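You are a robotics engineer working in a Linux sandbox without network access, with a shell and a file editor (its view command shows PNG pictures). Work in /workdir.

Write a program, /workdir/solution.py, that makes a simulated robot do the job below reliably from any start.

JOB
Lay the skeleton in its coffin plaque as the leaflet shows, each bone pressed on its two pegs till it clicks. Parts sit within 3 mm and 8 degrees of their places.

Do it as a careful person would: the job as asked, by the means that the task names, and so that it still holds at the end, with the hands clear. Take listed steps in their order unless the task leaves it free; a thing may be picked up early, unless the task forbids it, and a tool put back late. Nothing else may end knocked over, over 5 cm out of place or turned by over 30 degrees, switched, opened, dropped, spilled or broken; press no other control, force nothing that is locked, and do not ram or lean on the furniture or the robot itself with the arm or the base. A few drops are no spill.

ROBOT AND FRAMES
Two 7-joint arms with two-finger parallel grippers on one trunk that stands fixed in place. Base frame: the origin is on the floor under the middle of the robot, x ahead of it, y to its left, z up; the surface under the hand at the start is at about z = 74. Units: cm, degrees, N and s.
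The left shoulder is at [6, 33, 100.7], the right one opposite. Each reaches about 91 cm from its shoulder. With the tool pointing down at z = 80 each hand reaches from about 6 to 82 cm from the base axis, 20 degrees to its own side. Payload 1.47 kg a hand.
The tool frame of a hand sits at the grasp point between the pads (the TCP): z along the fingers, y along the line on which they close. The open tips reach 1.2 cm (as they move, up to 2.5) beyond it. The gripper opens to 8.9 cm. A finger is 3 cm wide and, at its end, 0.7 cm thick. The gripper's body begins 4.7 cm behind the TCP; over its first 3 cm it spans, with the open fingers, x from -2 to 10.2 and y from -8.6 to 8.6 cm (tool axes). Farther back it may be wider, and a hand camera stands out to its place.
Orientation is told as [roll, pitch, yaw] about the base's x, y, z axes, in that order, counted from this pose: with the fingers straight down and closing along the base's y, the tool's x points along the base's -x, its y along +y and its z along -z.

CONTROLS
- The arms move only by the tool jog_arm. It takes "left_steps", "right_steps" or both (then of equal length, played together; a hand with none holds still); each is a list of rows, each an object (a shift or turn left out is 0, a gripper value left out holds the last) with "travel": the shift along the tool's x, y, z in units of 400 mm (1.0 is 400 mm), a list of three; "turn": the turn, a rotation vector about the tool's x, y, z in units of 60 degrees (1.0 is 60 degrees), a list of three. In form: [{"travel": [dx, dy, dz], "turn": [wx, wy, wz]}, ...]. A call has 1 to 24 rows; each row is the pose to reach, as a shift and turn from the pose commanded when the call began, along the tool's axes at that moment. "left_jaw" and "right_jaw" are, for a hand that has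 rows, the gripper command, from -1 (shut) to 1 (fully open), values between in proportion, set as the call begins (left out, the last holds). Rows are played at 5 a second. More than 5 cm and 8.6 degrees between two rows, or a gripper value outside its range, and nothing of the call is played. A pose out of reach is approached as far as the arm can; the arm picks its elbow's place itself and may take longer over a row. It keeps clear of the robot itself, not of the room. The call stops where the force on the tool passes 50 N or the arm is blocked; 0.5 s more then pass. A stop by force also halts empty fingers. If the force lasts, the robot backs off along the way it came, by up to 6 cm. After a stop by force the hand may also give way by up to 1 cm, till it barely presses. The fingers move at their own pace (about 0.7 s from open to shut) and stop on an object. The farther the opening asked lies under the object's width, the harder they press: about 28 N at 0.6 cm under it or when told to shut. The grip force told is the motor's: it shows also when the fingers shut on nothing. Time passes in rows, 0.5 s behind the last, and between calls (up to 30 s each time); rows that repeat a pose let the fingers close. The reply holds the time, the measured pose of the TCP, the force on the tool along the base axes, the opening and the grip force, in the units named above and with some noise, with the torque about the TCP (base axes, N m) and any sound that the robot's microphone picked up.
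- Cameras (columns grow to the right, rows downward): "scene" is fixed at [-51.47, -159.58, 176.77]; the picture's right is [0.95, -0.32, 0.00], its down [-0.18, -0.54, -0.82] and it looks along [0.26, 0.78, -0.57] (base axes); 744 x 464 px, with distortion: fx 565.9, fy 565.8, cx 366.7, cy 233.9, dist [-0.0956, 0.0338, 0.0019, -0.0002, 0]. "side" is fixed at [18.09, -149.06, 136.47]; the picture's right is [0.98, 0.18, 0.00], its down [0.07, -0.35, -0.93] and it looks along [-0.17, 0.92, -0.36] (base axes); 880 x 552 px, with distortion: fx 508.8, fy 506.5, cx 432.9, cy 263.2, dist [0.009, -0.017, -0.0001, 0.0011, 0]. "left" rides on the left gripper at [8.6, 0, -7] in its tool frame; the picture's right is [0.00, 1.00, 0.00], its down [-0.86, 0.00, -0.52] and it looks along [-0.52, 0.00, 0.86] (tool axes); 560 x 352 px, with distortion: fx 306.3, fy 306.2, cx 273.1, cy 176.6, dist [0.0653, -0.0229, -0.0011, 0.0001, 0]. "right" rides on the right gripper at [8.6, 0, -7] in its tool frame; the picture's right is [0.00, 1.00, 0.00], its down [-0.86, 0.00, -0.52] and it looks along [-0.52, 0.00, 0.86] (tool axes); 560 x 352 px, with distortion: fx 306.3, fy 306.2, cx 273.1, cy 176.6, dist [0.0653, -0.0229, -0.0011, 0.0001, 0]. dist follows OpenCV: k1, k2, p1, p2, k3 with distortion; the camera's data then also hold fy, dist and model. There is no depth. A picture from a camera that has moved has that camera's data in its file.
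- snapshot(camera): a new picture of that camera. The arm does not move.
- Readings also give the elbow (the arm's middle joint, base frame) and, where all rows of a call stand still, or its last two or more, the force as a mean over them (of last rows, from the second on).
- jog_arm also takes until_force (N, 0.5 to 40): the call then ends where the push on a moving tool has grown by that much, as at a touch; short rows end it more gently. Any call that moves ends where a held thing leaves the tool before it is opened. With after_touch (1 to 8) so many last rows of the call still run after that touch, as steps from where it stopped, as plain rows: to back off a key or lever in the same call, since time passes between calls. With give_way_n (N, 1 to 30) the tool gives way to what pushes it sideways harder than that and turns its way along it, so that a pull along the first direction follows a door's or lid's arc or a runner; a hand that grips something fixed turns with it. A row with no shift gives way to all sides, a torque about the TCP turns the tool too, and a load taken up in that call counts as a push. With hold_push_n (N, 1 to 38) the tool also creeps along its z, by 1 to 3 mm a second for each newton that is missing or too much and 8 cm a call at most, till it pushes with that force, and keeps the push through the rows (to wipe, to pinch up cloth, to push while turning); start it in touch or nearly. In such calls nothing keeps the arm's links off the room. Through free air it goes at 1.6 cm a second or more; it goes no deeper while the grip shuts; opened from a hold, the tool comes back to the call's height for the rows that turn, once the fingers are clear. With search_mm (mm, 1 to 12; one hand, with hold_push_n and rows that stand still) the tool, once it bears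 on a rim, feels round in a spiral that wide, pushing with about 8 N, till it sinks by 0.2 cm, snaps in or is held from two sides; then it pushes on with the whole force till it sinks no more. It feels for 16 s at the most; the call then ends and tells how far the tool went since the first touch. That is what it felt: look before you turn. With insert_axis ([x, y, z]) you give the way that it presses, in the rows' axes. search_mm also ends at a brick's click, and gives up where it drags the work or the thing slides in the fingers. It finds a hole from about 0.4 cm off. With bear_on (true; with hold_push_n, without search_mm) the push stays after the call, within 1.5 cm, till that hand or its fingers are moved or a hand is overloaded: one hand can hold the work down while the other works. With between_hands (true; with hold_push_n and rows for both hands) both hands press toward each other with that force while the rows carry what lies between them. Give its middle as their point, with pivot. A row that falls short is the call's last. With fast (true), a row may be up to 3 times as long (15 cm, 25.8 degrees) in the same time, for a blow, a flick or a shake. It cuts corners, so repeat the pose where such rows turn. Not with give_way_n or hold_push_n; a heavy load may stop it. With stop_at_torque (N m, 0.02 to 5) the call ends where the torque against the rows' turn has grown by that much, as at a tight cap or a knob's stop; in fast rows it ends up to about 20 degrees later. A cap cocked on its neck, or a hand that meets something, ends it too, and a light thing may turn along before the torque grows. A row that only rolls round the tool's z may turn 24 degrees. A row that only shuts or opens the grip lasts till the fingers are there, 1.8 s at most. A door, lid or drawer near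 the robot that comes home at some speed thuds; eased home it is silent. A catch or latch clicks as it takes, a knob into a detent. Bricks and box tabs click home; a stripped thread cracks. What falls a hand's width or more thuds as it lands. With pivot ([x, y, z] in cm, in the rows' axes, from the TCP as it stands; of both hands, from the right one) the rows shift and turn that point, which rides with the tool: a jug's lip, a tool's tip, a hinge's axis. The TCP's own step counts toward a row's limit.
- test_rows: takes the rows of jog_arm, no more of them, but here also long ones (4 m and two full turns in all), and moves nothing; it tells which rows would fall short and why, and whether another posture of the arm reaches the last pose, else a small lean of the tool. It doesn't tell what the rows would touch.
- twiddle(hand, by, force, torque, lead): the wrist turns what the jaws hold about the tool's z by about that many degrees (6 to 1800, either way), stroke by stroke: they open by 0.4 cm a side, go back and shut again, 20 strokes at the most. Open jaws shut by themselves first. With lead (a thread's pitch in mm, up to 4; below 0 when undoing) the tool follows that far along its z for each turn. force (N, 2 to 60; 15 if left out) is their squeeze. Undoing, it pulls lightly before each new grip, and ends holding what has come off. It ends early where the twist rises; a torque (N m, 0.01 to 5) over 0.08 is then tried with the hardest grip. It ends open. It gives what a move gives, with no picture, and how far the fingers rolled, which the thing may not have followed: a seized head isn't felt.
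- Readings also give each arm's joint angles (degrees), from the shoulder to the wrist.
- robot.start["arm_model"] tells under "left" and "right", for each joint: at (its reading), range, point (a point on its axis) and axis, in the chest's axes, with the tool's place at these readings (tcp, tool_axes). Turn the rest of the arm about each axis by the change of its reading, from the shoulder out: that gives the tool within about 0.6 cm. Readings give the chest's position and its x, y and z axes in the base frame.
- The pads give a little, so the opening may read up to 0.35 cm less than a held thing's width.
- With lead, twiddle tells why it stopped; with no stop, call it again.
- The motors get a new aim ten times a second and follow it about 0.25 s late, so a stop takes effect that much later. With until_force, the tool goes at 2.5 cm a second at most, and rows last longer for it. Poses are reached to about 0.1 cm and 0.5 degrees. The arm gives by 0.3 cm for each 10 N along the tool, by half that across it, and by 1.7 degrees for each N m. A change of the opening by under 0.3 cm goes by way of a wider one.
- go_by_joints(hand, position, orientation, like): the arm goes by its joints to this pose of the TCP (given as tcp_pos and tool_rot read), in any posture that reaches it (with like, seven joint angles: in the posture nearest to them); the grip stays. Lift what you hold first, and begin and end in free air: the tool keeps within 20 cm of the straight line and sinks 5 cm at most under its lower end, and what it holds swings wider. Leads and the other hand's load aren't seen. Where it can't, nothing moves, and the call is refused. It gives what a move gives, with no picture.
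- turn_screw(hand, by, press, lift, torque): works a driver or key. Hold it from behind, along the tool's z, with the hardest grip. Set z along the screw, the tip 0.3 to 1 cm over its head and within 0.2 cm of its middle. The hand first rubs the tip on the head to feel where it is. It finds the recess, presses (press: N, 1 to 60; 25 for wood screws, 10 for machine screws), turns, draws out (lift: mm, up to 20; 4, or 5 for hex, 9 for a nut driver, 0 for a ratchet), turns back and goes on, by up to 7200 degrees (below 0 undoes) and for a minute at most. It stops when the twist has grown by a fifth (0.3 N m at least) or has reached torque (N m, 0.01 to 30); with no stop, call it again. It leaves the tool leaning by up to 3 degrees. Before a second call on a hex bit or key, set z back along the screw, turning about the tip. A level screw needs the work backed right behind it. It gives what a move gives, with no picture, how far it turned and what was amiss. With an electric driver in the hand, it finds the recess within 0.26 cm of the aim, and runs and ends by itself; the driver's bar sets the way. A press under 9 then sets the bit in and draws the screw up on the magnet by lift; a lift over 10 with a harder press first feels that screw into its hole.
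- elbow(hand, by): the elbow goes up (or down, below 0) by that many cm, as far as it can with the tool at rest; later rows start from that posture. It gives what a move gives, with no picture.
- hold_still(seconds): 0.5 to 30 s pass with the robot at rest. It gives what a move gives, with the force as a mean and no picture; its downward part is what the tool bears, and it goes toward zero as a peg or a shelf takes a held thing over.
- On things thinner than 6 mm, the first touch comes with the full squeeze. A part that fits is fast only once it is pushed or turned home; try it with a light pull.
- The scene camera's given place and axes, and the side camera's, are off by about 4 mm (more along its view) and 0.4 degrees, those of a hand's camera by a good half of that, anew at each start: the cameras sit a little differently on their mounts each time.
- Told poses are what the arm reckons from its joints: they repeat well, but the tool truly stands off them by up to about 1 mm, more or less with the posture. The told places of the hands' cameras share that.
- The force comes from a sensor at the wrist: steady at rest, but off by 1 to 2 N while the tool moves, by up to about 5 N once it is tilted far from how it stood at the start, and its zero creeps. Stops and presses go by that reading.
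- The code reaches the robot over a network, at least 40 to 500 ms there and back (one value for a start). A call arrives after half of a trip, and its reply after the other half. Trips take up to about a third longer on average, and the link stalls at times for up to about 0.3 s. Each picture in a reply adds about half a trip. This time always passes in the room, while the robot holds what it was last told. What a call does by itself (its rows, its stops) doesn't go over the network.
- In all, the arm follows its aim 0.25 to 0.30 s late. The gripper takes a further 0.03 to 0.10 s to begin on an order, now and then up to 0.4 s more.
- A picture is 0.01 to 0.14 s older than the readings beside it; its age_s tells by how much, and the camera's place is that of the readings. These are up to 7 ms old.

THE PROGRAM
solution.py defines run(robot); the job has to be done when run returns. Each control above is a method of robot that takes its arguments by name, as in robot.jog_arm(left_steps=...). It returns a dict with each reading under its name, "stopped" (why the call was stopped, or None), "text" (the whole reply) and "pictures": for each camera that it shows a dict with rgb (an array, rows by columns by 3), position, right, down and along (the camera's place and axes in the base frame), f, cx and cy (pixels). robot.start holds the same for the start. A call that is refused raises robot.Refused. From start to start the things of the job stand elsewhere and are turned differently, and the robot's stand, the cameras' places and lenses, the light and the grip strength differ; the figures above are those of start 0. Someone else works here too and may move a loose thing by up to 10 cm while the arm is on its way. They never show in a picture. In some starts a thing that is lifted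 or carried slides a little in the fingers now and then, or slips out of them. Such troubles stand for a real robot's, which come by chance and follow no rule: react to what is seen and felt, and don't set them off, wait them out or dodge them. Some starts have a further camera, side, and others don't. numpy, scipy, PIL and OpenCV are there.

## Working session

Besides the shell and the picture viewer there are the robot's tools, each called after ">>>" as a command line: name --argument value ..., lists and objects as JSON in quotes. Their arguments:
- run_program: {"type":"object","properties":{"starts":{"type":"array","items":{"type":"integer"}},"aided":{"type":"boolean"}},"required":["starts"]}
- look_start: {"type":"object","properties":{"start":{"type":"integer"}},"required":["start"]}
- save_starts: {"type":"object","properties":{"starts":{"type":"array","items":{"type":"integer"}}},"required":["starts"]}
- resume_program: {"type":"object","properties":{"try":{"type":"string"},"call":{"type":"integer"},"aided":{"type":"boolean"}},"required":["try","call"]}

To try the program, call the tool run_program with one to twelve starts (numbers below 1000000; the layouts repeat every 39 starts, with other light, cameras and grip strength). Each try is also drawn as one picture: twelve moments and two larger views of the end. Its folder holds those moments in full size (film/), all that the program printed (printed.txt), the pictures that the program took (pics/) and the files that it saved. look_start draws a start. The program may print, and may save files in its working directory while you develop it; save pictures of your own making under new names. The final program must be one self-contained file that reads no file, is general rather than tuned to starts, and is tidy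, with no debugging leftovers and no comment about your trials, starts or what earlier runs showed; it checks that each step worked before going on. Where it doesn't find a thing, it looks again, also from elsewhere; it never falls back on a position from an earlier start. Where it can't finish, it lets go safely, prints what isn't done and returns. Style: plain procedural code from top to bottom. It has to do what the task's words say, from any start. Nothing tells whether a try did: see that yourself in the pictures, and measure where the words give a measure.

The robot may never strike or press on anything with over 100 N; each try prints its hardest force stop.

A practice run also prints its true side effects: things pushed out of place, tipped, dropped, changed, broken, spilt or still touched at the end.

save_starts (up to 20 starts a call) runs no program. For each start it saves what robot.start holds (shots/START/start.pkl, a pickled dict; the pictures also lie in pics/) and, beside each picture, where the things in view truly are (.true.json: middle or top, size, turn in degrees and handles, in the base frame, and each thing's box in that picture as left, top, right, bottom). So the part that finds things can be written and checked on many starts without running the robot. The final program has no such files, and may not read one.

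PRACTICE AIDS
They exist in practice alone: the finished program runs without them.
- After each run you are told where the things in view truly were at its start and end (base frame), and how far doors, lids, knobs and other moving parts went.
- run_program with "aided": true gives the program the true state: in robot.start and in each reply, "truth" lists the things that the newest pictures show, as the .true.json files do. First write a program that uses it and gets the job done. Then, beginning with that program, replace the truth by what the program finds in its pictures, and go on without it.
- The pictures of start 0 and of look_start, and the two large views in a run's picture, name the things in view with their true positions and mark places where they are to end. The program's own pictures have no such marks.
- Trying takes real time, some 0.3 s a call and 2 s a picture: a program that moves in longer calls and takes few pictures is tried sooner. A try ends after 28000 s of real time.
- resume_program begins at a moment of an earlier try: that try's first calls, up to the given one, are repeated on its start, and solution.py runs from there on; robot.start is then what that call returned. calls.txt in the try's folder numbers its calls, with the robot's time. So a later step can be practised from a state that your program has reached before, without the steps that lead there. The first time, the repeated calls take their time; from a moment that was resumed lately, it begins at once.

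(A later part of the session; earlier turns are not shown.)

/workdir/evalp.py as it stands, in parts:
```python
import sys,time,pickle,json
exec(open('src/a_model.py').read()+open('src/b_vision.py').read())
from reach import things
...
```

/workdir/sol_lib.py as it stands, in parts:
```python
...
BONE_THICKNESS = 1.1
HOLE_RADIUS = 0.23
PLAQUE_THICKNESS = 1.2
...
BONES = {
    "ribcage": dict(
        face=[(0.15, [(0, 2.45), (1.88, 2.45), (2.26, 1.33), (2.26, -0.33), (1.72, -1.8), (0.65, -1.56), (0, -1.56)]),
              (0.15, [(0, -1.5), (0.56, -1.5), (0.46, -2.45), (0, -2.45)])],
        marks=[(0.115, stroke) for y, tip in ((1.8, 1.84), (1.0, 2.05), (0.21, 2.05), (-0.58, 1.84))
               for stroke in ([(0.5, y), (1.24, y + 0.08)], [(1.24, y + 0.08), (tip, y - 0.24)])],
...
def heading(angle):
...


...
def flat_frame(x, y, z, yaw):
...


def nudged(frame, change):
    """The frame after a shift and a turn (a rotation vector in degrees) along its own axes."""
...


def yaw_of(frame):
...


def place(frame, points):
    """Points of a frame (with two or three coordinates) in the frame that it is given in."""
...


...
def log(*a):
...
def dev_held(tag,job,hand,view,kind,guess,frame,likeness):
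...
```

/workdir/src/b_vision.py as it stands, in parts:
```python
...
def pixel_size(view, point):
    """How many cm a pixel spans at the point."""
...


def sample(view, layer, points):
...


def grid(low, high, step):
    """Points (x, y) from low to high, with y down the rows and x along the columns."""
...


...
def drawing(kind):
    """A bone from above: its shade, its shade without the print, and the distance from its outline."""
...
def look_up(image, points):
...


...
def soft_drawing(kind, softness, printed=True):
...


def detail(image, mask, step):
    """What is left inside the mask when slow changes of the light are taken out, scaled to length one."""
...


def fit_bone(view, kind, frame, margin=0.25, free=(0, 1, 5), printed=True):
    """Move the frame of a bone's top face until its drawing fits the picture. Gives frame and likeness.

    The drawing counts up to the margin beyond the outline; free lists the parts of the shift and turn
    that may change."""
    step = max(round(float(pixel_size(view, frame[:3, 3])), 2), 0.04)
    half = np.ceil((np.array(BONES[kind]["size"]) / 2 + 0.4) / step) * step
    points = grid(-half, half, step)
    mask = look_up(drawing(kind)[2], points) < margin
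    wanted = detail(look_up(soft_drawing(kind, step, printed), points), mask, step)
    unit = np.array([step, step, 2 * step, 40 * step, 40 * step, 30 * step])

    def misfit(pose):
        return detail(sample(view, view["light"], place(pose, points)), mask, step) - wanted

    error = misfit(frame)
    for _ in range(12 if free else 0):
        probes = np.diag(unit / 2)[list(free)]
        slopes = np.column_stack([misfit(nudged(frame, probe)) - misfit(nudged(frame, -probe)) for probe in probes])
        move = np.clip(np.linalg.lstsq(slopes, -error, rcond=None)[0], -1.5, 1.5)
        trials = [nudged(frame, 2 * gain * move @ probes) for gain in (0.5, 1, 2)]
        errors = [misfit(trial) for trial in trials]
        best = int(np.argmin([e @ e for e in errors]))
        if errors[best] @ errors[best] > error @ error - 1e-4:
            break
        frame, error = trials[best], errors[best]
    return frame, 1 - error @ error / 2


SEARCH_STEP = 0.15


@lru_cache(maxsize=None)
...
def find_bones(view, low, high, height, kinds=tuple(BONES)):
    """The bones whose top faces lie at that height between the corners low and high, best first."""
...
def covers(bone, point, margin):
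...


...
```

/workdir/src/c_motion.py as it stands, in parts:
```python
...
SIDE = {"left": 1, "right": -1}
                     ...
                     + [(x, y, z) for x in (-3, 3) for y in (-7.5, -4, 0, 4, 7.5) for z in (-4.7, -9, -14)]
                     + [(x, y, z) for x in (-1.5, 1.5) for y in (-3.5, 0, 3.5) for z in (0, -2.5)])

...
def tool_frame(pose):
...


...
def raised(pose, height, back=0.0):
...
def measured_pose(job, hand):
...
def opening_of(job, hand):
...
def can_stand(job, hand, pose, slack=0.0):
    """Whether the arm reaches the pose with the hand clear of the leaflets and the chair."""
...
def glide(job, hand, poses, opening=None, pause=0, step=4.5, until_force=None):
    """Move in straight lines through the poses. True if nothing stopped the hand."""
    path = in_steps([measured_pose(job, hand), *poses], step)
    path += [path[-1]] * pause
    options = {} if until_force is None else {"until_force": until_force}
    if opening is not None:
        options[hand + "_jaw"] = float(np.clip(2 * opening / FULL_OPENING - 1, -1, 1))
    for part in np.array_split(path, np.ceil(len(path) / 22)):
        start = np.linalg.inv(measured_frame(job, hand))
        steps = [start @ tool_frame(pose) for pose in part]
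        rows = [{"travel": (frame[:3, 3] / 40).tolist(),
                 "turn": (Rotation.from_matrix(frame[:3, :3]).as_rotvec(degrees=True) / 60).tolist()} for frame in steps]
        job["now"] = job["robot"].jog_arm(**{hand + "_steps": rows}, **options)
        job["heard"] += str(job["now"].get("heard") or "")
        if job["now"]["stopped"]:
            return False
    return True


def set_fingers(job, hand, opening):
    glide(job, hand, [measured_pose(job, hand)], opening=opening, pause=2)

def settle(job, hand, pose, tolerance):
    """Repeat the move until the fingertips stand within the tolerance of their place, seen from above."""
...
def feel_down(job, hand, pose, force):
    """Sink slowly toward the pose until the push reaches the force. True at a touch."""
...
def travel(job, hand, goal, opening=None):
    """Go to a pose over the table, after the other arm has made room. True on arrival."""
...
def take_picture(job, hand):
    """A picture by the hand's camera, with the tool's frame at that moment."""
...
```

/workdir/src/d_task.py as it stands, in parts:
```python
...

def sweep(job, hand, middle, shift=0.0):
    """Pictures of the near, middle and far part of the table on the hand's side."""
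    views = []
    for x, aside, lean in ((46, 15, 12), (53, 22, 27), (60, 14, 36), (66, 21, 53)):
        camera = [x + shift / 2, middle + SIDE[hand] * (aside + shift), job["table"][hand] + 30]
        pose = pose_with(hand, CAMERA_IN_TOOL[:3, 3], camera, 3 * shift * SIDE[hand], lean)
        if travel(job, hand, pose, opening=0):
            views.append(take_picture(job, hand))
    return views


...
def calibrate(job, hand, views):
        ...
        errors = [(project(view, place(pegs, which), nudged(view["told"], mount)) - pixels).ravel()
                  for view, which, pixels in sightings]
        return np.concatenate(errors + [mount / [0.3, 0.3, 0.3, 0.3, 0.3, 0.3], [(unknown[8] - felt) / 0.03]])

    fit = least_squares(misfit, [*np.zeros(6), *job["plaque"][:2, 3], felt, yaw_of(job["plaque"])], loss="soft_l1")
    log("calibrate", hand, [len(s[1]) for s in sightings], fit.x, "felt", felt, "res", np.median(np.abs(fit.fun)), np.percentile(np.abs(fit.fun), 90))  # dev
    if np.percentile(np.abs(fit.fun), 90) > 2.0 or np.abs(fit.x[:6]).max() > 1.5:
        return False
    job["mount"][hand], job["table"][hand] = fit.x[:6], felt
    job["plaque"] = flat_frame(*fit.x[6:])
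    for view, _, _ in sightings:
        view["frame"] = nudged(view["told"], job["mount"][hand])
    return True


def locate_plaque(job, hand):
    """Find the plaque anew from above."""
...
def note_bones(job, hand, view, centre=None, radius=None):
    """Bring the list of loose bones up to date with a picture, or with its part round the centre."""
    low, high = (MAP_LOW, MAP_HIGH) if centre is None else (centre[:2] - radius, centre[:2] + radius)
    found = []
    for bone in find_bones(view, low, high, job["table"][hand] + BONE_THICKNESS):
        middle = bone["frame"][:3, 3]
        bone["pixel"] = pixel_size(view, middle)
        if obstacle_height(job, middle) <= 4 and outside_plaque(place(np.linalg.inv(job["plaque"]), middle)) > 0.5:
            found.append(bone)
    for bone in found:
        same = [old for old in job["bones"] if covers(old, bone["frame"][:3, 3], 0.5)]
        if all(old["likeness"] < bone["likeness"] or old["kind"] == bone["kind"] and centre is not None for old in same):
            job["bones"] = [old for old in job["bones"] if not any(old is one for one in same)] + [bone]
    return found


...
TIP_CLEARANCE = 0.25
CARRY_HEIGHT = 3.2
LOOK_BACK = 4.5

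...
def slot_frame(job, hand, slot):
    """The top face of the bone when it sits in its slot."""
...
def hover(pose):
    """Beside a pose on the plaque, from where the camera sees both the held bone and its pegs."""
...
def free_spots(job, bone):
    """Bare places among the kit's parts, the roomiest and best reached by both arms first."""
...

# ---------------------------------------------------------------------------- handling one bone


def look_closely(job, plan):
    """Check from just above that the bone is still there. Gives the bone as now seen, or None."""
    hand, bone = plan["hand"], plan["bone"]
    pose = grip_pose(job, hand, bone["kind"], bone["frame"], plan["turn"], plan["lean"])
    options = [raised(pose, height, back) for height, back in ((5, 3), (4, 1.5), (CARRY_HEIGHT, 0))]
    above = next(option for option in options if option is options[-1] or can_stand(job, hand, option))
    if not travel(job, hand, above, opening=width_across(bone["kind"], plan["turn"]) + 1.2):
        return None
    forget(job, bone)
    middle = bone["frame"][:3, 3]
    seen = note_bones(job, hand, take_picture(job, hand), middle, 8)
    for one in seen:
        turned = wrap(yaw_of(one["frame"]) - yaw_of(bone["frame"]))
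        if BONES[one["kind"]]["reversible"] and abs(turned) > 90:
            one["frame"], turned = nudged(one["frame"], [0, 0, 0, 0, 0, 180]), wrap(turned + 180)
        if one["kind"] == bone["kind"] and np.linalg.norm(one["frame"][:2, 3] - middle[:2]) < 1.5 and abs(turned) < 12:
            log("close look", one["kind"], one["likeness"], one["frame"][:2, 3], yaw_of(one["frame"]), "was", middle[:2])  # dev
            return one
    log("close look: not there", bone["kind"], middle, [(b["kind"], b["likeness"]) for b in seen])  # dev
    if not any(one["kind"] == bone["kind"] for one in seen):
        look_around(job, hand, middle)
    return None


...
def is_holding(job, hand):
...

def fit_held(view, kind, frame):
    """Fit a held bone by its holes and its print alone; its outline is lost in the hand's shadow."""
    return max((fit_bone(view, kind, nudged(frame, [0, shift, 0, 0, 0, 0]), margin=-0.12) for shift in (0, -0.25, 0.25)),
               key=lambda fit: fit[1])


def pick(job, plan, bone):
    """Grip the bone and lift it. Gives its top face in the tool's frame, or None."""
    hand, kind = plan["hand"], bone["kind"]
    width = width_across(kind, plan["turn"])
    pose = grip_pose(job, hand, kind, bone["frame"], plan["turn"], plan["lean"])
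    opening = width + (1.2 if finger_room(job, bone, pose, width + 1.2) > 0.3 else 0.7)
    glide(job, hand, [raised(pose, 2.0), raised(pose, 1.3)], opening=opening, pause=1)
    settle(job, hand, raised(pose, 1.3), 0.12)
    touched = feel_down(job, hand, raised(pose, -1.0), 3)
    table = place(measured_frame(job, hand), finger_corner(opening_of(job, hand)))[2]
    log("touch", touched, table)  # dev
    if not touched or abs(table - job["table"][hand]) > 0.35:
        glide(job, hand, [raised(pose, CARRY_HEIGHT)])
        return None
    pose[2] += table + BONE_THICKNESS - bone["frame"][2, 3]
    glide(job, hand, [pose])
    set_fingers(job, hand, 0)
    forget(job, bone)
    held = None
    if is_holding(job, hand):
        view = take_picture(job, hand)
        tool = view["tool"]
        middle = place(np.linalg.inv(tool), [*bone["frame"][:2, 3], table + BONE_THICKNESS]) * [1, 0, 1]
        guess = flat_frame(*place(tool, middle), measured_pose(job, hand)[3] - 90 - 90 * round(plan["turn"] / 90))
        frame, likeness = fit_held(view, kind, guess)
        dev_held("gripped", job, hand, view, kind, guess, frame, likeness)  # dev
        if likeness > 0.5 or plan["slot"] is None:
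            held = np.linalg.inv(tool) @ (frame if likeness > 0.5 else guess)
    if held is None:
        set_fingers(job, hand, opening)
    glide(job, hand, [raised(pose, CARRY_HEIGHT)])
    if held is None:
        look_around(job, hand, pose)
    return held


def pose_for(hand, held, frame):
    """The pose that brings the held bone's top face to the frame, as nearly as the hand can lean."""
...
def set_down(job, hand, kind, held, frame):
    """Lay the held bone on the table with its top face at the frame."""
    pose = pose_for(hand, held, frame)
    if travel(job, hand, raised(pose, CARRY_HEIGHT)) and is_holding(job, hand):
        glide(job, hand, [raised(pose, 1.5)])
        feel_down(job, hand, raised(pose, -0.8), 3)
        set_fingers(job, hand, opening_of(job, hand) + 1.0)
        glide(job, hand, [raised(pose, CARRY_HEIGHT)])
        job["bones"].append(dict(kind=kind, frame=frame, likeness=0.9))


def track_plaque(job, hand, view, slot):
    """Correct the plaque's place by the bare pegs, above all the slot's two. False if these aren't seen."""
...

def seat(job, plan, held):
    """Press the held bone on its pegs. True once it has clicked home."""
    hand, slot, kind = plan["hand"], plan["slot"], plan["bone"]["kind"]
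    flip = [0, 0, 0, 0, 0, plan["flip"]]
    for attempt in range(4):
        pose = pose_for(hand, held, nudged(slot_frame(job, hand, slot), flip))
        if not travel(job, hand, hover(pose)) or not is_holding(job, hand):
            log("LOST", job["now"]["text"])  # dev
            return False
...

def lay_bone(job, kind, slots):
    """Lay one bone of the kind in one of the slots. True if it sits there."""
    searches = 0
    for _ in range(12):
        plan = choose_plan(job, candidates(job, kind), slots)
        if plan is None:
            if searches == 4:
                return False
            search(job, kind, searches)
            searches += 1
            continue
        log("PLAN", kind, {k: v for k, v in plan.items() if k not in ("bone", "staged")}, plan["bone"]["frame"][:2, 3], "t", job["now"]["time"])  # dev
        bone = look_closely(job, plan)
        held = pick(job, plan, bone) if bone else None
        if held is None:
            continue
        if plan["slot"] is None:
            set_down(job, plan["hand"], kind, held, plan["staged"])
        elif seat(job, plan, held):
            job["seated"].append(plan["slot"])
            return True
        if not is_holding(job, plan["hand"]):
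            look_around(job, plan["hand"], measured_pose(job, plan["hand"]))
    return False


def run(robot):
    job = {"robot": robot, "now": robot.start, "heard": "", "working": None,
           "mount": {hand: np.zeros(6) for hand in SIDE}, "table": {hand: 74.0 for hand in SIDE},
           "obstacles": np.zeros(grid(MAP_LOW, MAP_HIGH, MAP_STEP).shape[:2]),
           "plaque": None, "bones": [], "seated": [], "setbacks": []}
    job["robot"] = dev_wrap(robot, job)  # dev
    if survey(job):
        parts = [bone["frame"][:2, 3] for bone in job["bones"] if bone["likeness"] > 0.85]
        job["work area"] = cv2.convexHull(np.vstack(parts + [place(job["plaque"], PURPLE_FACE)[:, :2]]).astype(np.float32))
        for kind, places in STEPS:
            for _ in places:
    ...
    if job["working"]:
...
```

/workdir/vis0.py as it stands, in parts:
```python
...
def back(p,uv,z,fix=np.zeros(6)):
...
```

```bash
cd /workdir; rm -rf src_v2; cp -r src src_v2; python3 - <<'E'
import re
def sub(path,old,new,n=1):
    s=open(path).read(); assert s.count(old)>=1,(path,old); open(path,'w').write(s.replace(old,new) if n==0 else s.replace(old,new,n))
V,M,T='src/b_vision.py','src/c_motion.py','src/d_task.py'
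sub(V,'''SEARCH_STEP = 0.15

''','''def fit_interior(view, kind, frame):
    """Fit a bone by its holes and its print alone, for when its outline is lost in the hand's shadow."""
    return max((fit_bone(view, kind, nudged(frame, [0, shift, 0, 0, 0, 0]), margin=-0.12) for shift in (0, -0.25, 0.25)),
               key=lambda fit: fit[1])


def print_seen(view, kind, frame):
    """How well the print shows on a fitted bone: near one on its front, near zero on its blank back."""
    step = max(round(float(pixel_size(view, frame[:3, 3])), 2), 0.04)
    half = np.ceil(np.array(BONES[kind]["size"]) / 2 / step) * step
    points = grid(-half, half, step)
    from_holes = np.min([np.linalg.norm(points - hole, axis=-1) for hole in BONES[kind]["holes"]], axis=0)
    mask = (look_up(drawing(kind)[2], points) < -0.12 - step) & (from_holes > HOLE_RADIUS + 0.1 + step)
    marks = look_up(soft_drawing(kind, step) - soft_drawing(kind, step, printed=False), points)
    return detail(marks, mask, step) @ detail(sample(view, view["light"], place(frame, points)), mask, step)


SEARCH_STEP = 0.15

''')
sub(V,"def fit_bone(view, kind, frame, margin=0.25, free=(0, 1, 5), printed=True):","def fit_bone(view, kind, frame, margin=0.25):")
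sub(V,'''    The drawing counts up to the margin beyond the outline; free lists the parts of the shift and turn
    that may change."""''','''    The drawing counts up to the margin beyond the outline."""''')
sub(V,"soft_drawing(kind, step, printed), points), mask, step)\n    unit = np.array([step, step, 2 * step, 40 * step, 40 * step, 30 * step])","soft_drawing(kind, step), points), mask, step)\n    probes = np.diag([0.5, 0.5, 0, 0, 0, 15])[[0, 1, 5]] * step")
sub(V,"    for _ in range(12 if free else 0):\n        probes = np.diag(unit / 2)[list(free)]\n","    for _ in range(12):\n")

# motion
sub(M,'''                     + [(x, y, z) for x in (-1.5, 1.5)''','''                     + [(x, y, z) for x in (-6, 6) for y in (-6, 6) for z in (-19, -25, -31)]
                     + [(x, y, z) for x in (-1.5, 1.5)''')
sub(M,'''        if job["now"]["stopped"]:
            return False
    return True
''','''        if job["now"]["stopped"]:
            return False
    return True
''')
# task
sub(T,'job["mount"][hand], job["table"][hand] = fit.x[:6], felt','job["mount"][hand], job["table"][hand] = fit.x[:6], fit.x[8]')
sub(T,"CARRY_HEIGHT = 3.2\nLOOK_BACK = 4.5","CARRY_HEIGHT = 4.8\nLOOK_BACK = 4.5")
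sub(T,"((5, 3), (4, 1.5), (CARRY_HEIGHT, 0))","((5, 4), (5, 2), (CARRY_HEIGHT, 0))")
s=open(T).read()
a=s.index('def fit_held('); b=s.index('def pick(')
s=s[:a]+s[b:]; s=s.replace('fit_held(','fit_interior(')
s=s.replace('''    seen = note_bones(job, hand, take_picture(job, hand), middle, 8)
''','''    view = take_picture(job, hand)
    seen = note_bones(job, hand, view, middle, 8)
    if not any(covers(one, middle, 0.5) for one in seen):
        frame, likeness = fit_interior(view, bone["kind"], flat_frame(*middle[:2], top_of_loose(job, hand), yaw_of(bone["frame"])))
        log("interior only", likeness)  # dev
        if likeness > 0.75:
            seen.append(dict(kind=bone["kind"], frame=frame, likeness=likeness))
            job["bones"].append(seen[-1])
''')
s=s.replace('''def sweep(''','''def top_of_loose(job, hand):
    return job["table"][hand] + BONE_THICKNESS


def sweep(''',1)
s=s.replace('find_bones(view, low, high, job["table"][hand] + BONE_THICKNESS)','find_bones(view, low, high, top_of_loose(job, hand))')
s=s.replace('''log("close look", one["kind"], one["likeness"], one["frame"][:2, 3], yaw_of(one["frame"]), "was", middle[:2])''','''log("close look", one["kind"], one["likeness"], one["frame"][:2, 3], yaw_of(one["frame"]), "was", middle[:2], "print", print_seen(view, one["kind"], one["frame"]))''')
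s=s.replace('''middle = place(np.linalg.inv(tool), [*bone["frame"][:2, 3], table + BONE_THICKNESS]) * [1, 0, 1]''','''middle = place(np.linalg.inv(tool), bone["frame"][:3, 3]) * [1, 0, 1]''')
s=s.replace('''    glide(job, hand, [pose])
    set_fingers(job, hand, 0)''','''    if not glide(job, hand, [pose]):
        glide(job, hand, [pose])
    job["heard"] = ""
    set_fingers(job, hand, 0)''')
s=s.replace('''        glide(job, hand, [raised(pose, 1.5)])
        feel_down(job, hand, raised(pose, -0.8), 3)
        set_fingers(job, hand, opening_of(job, hand) + 1.0)''','''        glide(job, hand, [raised(pose, 1.5)], step=0.4, until_force=4)
        feel_down(job, hand, raised(pose, -0.8), 3)
        set_fingers(job, hand, max(opening_of(job, hand), 1.9) + 1.0)''')
a=s.index('def seat('); b=s.index('def lay_bone(')
s=s[:a]+'''def press_home(job, hand, pose, probes):
    """Feel for the pegs round the pose with light touches, and press where the bone sinks on them.

    True at the click. The place of the click corrects the hand's aim for the bones that follow."""
    axes = np.array([heading(pose[3]), heading(pose[3] + 90)])
    glide(job, hand, [raised(pose, 2.4)])
    for probe in probes:
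        aim = pose + [*(job["aim"][hand] + probe) @ axes, 0, 0]
        glide(job, hand, [raised(aim, 1.25)], pause=2)
        settle(job, hand, raised(aim, 1.25), 0.06)
        if not is_holding(job, hand):
            return False
        glide(job, hand, [raised(aim, 0.3)], step=0.08, until_force=3)
        here = measured_pose(job, hand)
        log("probe", probe, axes @ (here - pose)[:3], here[2] - pose[2], job["now"]["stopped"] is not None, job["heard"])  # dev
        sunk = here[2] < pose[2] + 0.5
        if sunk and "snap" not in job["heard"]:
            feel_down(job, hand, raised(here, -1.1), 8)
            log("pressed", measured_pose(job, hand) - pose, job["now"][hand + "_force"], job["heard"], opening_of(job, hand), "aim", job["aim"][hand])  # dev
        if "snap" in job["heard"]:
            job["aim"][hand] += 0.4 * (axes @ (measured_pose(job, hand) - pose)[:3] - job["aim"][hand])
            return True
        glide(job, hand, [raised(here, pose[2] + 1.3 - here[2])])
        if sunk:
            break
    return False


def seat(job, plan, held):
    """Press the held bone on its pegs and let go of it. True once it has clicked home."""
    hand, slot, kind = plan["hand"], plan["slot"], plan["bone"]["kind"]
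    flip = [0, 0, 0, 0, 0, plan["flip"]]
    pressings = 0
    for _ in range(5):
        pose = pose_for(hand, held, nudged(slot_frame(job, hand, slot), flip))
        if not travel(job, hand, hover(pose)) or not is_holding(job, hand):
            log("LOST", job["now"]["stopped"])  # dev
            return False
        view = take_picture(job, hand)
        expected = view["tool"] @ held
        frame, likeness = fit_interior(view, kind, expected)
        dev_held("hover", job, hand, view, kind, expected, frame, likeness)  # dev
        if likeness < 0.55 or np.linalg.norm((frame - expected)[:3, 3]) > 0.08:
            log("SLID")  # dev
            return False
        held = np.linalg.inv(view["tool"]) @ frame
        if not track_plaque(job, hand, view, slot):
            locate_plaque(job, hand)
            continue
        pose = pose_for(hand, held, nudged(slot_frame(job, hand, slot), flip))
        if press_home(job, hand, pose, PROBES[pressings]):
            set_fingers(job, hand, BONES[kind]["size"][0] + 0.8)
            glide(job, hand, [raised(measured_pose(job, hand), CARRY_HEIGHT - PLAQUE_THICKNESS)])
            return True
        glide(job, hand, [raised(pose, CARRY_HEIGHT - PLAQUE_THICKNESS)])
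        pressings += 1
        if pressings == len(PROBES):
            break
    return False


def put_back(job, plan, held):
    """Lay a bone that could not be seated on a bare spot, to grip it anew."""
    hand, kind = plan["hand"], plan["bone"]["kind"]
    here = measured_pose(job, hand)
    glide(job, hand, [raised(here, 1.0)])
    for spot in free_spots(job, None):
        frame = flat_frame(*spot[:2], top_of_loose(job, hand), yaw_of(tool_frame(here) @ held))
        if all(can_stand(job, hand, raised(pose_for(hand, held, frame), height)) for height in (0, CARRY_HEIGHT)):
            set_down(job, hand, kind, held, frame)
            return


'''+s[b:]
s=s.replace('''            return True
        if not is_holding(job, plan["hand"]):
            look_around''','''            return True
        elif is_holding(job, plan["hand"]):
            put_back(job, plan, held)
        if not is_holding(job, plan["hand"]):
            look_around''')
s=s.replace('''# ---------------------------------------------------------------------------- handling one bone

''','''# ---------------------------------------------------------------------------- handling one bone

# Where to feel for the pegs, ahead and to the left of the aim, in the first and the second round.
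PROBES = [[(0, 0), (-0.16, 0), (0.16, 0), (0, 0.16), (0, -0.16)],
          [(0, 0), (-0.3, 0), (0.3, 0), (-0.17, 0.17), (-0.17, -0.17), (0.17, 0.17), (0.17, -0.17)]]

''')
s=s.replace('''"plaque": None, "bones": []''','''"aim": {hand: np.array([-0.04, 0.0]) for hand in SIDE}, "plaque": None, "bones": []''')
open(T,'w').write(s)
E
python3 build.py; cat evalplan.py | head -50
```

```text
1251 lines
import sys,time
exec(open('solution.py').read())
from reach import things
for s in range(39):
    T=things(s); pl=[t for t in T if 'plaque' in t['name']][0]
    job={"working":None,"table":{"left":74.,"right":74.},"leaflets":np.zeros(grid(MAP_LOW,MAP_HIGH,MAP_STEP).shape[:2]),"seated":[],"setbacks":[],
      "plaque":flat_frame(*pl['centre'][:2],74,pl['yaw']),"bones":[dict(kind=_NM[t['name']],frame=flat_frame(*t['centre'][:2],75.1,t['yaw']),likeness=.9) for t in T if t is not pl]}
    g=grid(MAP_LOW,MAP_HIGH,MAP_STEP)
    if abs(pl['yaw']+90)<20:
        x0=pl['centre'][0]+16.2 if s!=23 else 78; y0=pl['centre'][1]
        job["leaflets"]=ndimage.maximum_filter(np.clip((g[...,0]-x0)*1.8,0,30)*(np.abs(g[...,1]-y0+1)<20),5)
    parts=[b["frame"][:2,3] for b in job["bones"]]
    job["work area"]=cv2.convexHull(np.vstack(parts+[place(job["plaque"],PURPLE_FACE)[:,:2]]).astype(np.float32))
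    out=[];t0=time.time()
    for kind,places in STEPS:
        for _ in places:
            for k in range(3):
                p=choose_plan(job,candidates(job,kind),[sl for sl in SLOTS if sl[0]==kind and sl not in job["seated"]])
                if p is None: out.append('FAIL '+kind+str([b['frame'][:2,3].tolist() for b in candidates(job,kind)])); break
                job["working"]=p["hand"]; forget(job,p["bone"])
                if p["slot"] is None: job["bones"].append(dict(p["bone"],frame=p["staged"])); out.append('(%s%d/%d)'%(p['hand'][0],p['lean'],p['turn']))
                else: job["seated"].append(p["slot"]); out.append('%s%d%s'%(p['hand'][0],p['lean'],'r' if (p['turn']+p['flip'])%360 else '')); break
    print(s,' '.join(out),round(time.time()-t0))
```

```bash
cd /workdir; ls; wc -l src/*.py solution.py; cat src/a_model.py
```

```text
an1.pkl
an1.py
an1.txt
an2.py
an3.py
an4.py
ba.py
build.py
drop_test.py
dsheet.py
e1.py
evalb.py
evalheld.py
evalp.py
evalplan.py
exp.py
fix3.npy
lib0.py
m2.py
pics
plq.py
pz.py
reach.py
runs
sheet.py
shots
show.py
sol_lib.py
solution.py
src
src_v1
src_v2
start0
stats.py
tm.py
v
vis0.py
   122 src/a_model.py
   359 src/b_vision.py
   216 src/c_motion.py
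   511 src/d_task.py
    43 src/z_dev.py
  1251 solution.py
  2502 total
"""Lay the flat skeleton in its coffin plaque, bone by bone in the leaflet's order.

Lengths are in cm and angles in degrees. A part's own frame has x to its right and y toward the
skeleton's head. A tool pose is [x, y, z, azimuth, lean]: the camera side of the hand faces the
azimuth, and the fingers lean that way from the vertical.
"""
from functools import lru_cache

import cv2
import numpy as np
from scipy import ndimage
from scipy.optimize import least_squares
from scipy.spatial.transform import Rotation

# ------------------------------------------------------------------------------------ the kit

BONE_THICKNESS = 1.1
HOLE_RADIUS = 0.23
PLAQUE_THICKNESS = 1.2
PEG_HEIGHT = 0.8
PEG_MIDDLE = PLAQUE_THICKNESS + 0.44
PURPLE_FACE = np.array([(4.25, 13.6), (8.3, 6.1), (4.6, -13.6), (-4.6, -13.6), (-8.3, 6.1), (-4.25, 13.6)])
LEAFLET_SLOPE = 1.8


def oval(x, y, half_width, half_height):
    angles = np.linspace(0, 2 * np.pi, 48, endpoint=False)
    return list(zip(x + half_width * np.cos(angles), y + half_height * np.sin(angles)))


def long_bone(length, slit, waist):
    knob, hole = length / 2 - 0.55, length / 2 - 0.8
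    reach = hole - (0.58 if slit > 0.1 else 0.6)
    return dict(face=[(0.55, [(0.4, knob)]), (0.55, [(0.4, -knob)]),
                      (0, [(0, knob), (0.62, knob), (0.62, -knob), (0, -knob)])],
                marks=[(slit, [(0, reach), (0, -reach)])],
                holes=[(0, hole), (0, -hole)], size=(1.9, length), waist=waist, reversible=True)


# Faces and printed marks are lists of (rounding, points) and are mirrored in x. "waist" is the y at
# which the fingers bear on the bone.
BONES = {
    "ribcage": dict(
        face=[(0.15, [(0, 2.45), (1.88, 2.45), (2.26, 1.33), (2.26, -0.33), (1.72, -1.8), (0.65, -1.56), (0, -1.56)]),
              (0.15, [(0, -1.5), (0.56, -1.5), (0.46, -2.45), (0, -2.45)])],
        marks=[(0.115, stroke) for y, tip in ((1.8, 1.84), (1.0, 2.05), (0.21, 2.05), (-0.58, 1.84))
               for stroke in ([(0.5, y), (1.24, y + 0.08)], [(1.24, y + 0.08), (tip, y - 0.24)])],
        holes=[(0, 1.9), (0, -1.2)], size=(4.8, 5.2), waist=0.3, reversible=False),
    "skull": dict(
        face=[(0, oval(0, 0.37, 2.1, 1.83)), (0.3, [(0, 0), (0.95, 0), (0.95, -1.9), (0, -1.9)])],
        marks=[(0.16, [p, q]) for p, q in zip(oval(0.9, 0.3, 0.45, 0.45), np.roll(oval(0.9, 0.3, 0.45, 0.45), 1, 0))]
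        + [(0, [(0, -0.42), (0.3, -1.0), (0, -1.0)]), (0.04, [(0, -1.6), (1.0, -1.6)]),
           (0.04, [(0.235, -1.3), (0.235, -1.9)]), (0.04, [(0.7, -1.3), (0.7, -1.9)])],
        holes=[(0.9, 0.3), (-0.9, 0.3)], size=(4.2, 4.4), waist=0.37, reversible=False),
    "pelvis": dict(
        face=[(0.15, [(0, 0.65), (1.02, 0.76), (2.0, 1.22), (2.55, 0.95), (2.55, -0.08), (1.6, -0.74),
                      (0.98, -1.21), (0, -0.85)])],
        marks=[(0, oval(0.8, -0.49, 0.29, 0.4))],
        holes=[(1.8, 0.41), (-1.8, 0.41)], size=(5.4, 2.7), waist=0.35, reversible=False),
    "thigh": long_bone(5.0, 0.045, -1.15),
    "shin": long_bone(4.2, 0.15, -1.35),
    "foot": dict(
        face=[(0.7, [(0, 0.7)]), (0, [(0, 0.8), (0.69, 0.8), (1.0, -1.0), (0, -1.0)]),
              (0.35, [(0.66, -1.05)]), (0.35, [(0, -1.05)])],
        marks=[(0.035, [(0.33, -0.7), (0.33, -1.2)])],
        holes=[(0, 0.8), (0, -0.4)], size=(2.0, 2.8), waist=-0.9, reversible=False),
    "upper arm": long_bone(3.7, 0.045, -1.3),
    "forearm": long_bone(3.1, 0.15, -1.1),
    "hand": dict(
        face=[(0.4, [(0, 1.03), (0.55, 1.03), (0.55, 0), (0, 0)]), (0.22, [(0.73, 0.3), (0.9, -0.66)]),
              (0.23, [(0.38, 0), (0.46, -1.06)]), (0.23, [(0, 0), (0, -1.16)])],
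        marks=[(0.035, [(0.59, -0.15), (0.68, -0.8)]), (0.035, [(0.2, -0.42), (0.23, -1.1)])],
        holes=[(0, 0.9), (0, 0.0)], size=(2.2, 2.8), waist=-0.55, reversible=False),
}

# The leaflet's steps 2 to 10: a bone and the places of its middle on the plaque.
STEPS = [("ribcage", [(0, 5.5)]), ("skull", [(0, 10.6)]), ("pelvis", [(0, 1.29)]),
         ("thigh", [(-1.9, -2.8), (1.9, -2.8)]), ("shin", [(-1.9, -7.7), (1.9, -7.7)]),
         ("foot", [(-1.9, -11.5), (1.9, -11.5)]), ("upper arm", [(-5.3, 5.7), (5.3, 5.7)]),
         ("forearm", [(-5.3, 2.0), (5.3, 2.0)]), ("hand", [(-5.3, -1.35), (5.3, -1.35)])]
SLOTS = [(kind, place) for kind, places in STEPS for place in places]

# ---------------------------------------------------------------------------------- geometry


def wrap(angle):
    return (angle + 180) % 360 - 180


def heading(angle):
    return np.array([np.cos(np.radians(angle)), np.sin(np.radians(angle)), 0.0])


def frame_of(position, axes):
    frame = np.eye(4)
    frame[:3, :3], frame[:3, 3] = axes, position
    return frame


def flat_frame(x, y, z, yaw):
    return frame_of([x, y, z], np.column_stack([heading(yaw), heading(yaw + 90), [0, 0, 1]]))


def nudged(frame, change):
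    """The frame after a shift and a turn (a rotation vector in degrees) along its own axes."""
    return frame @ frame_of(change[:3], Rotation.from_rotvec(change[3:], degrees=True).as_matrix())


def yaw_of(frame):
    return np.degrees(np.arctan2(frame[1, 0], frame[0, 0]))


def place(frame, points):
    """Points of a frame (with two or three coordinates) in the frame that it is given in."""
    points = np.asarray(points, float)
    return points @ frame[:3, :points.shape[-1]].T + frame[:3, 3]


def pegs_of(slot):
    kind, middle = slot
    return np.add(BONES[kind]["holes"], middle)
```

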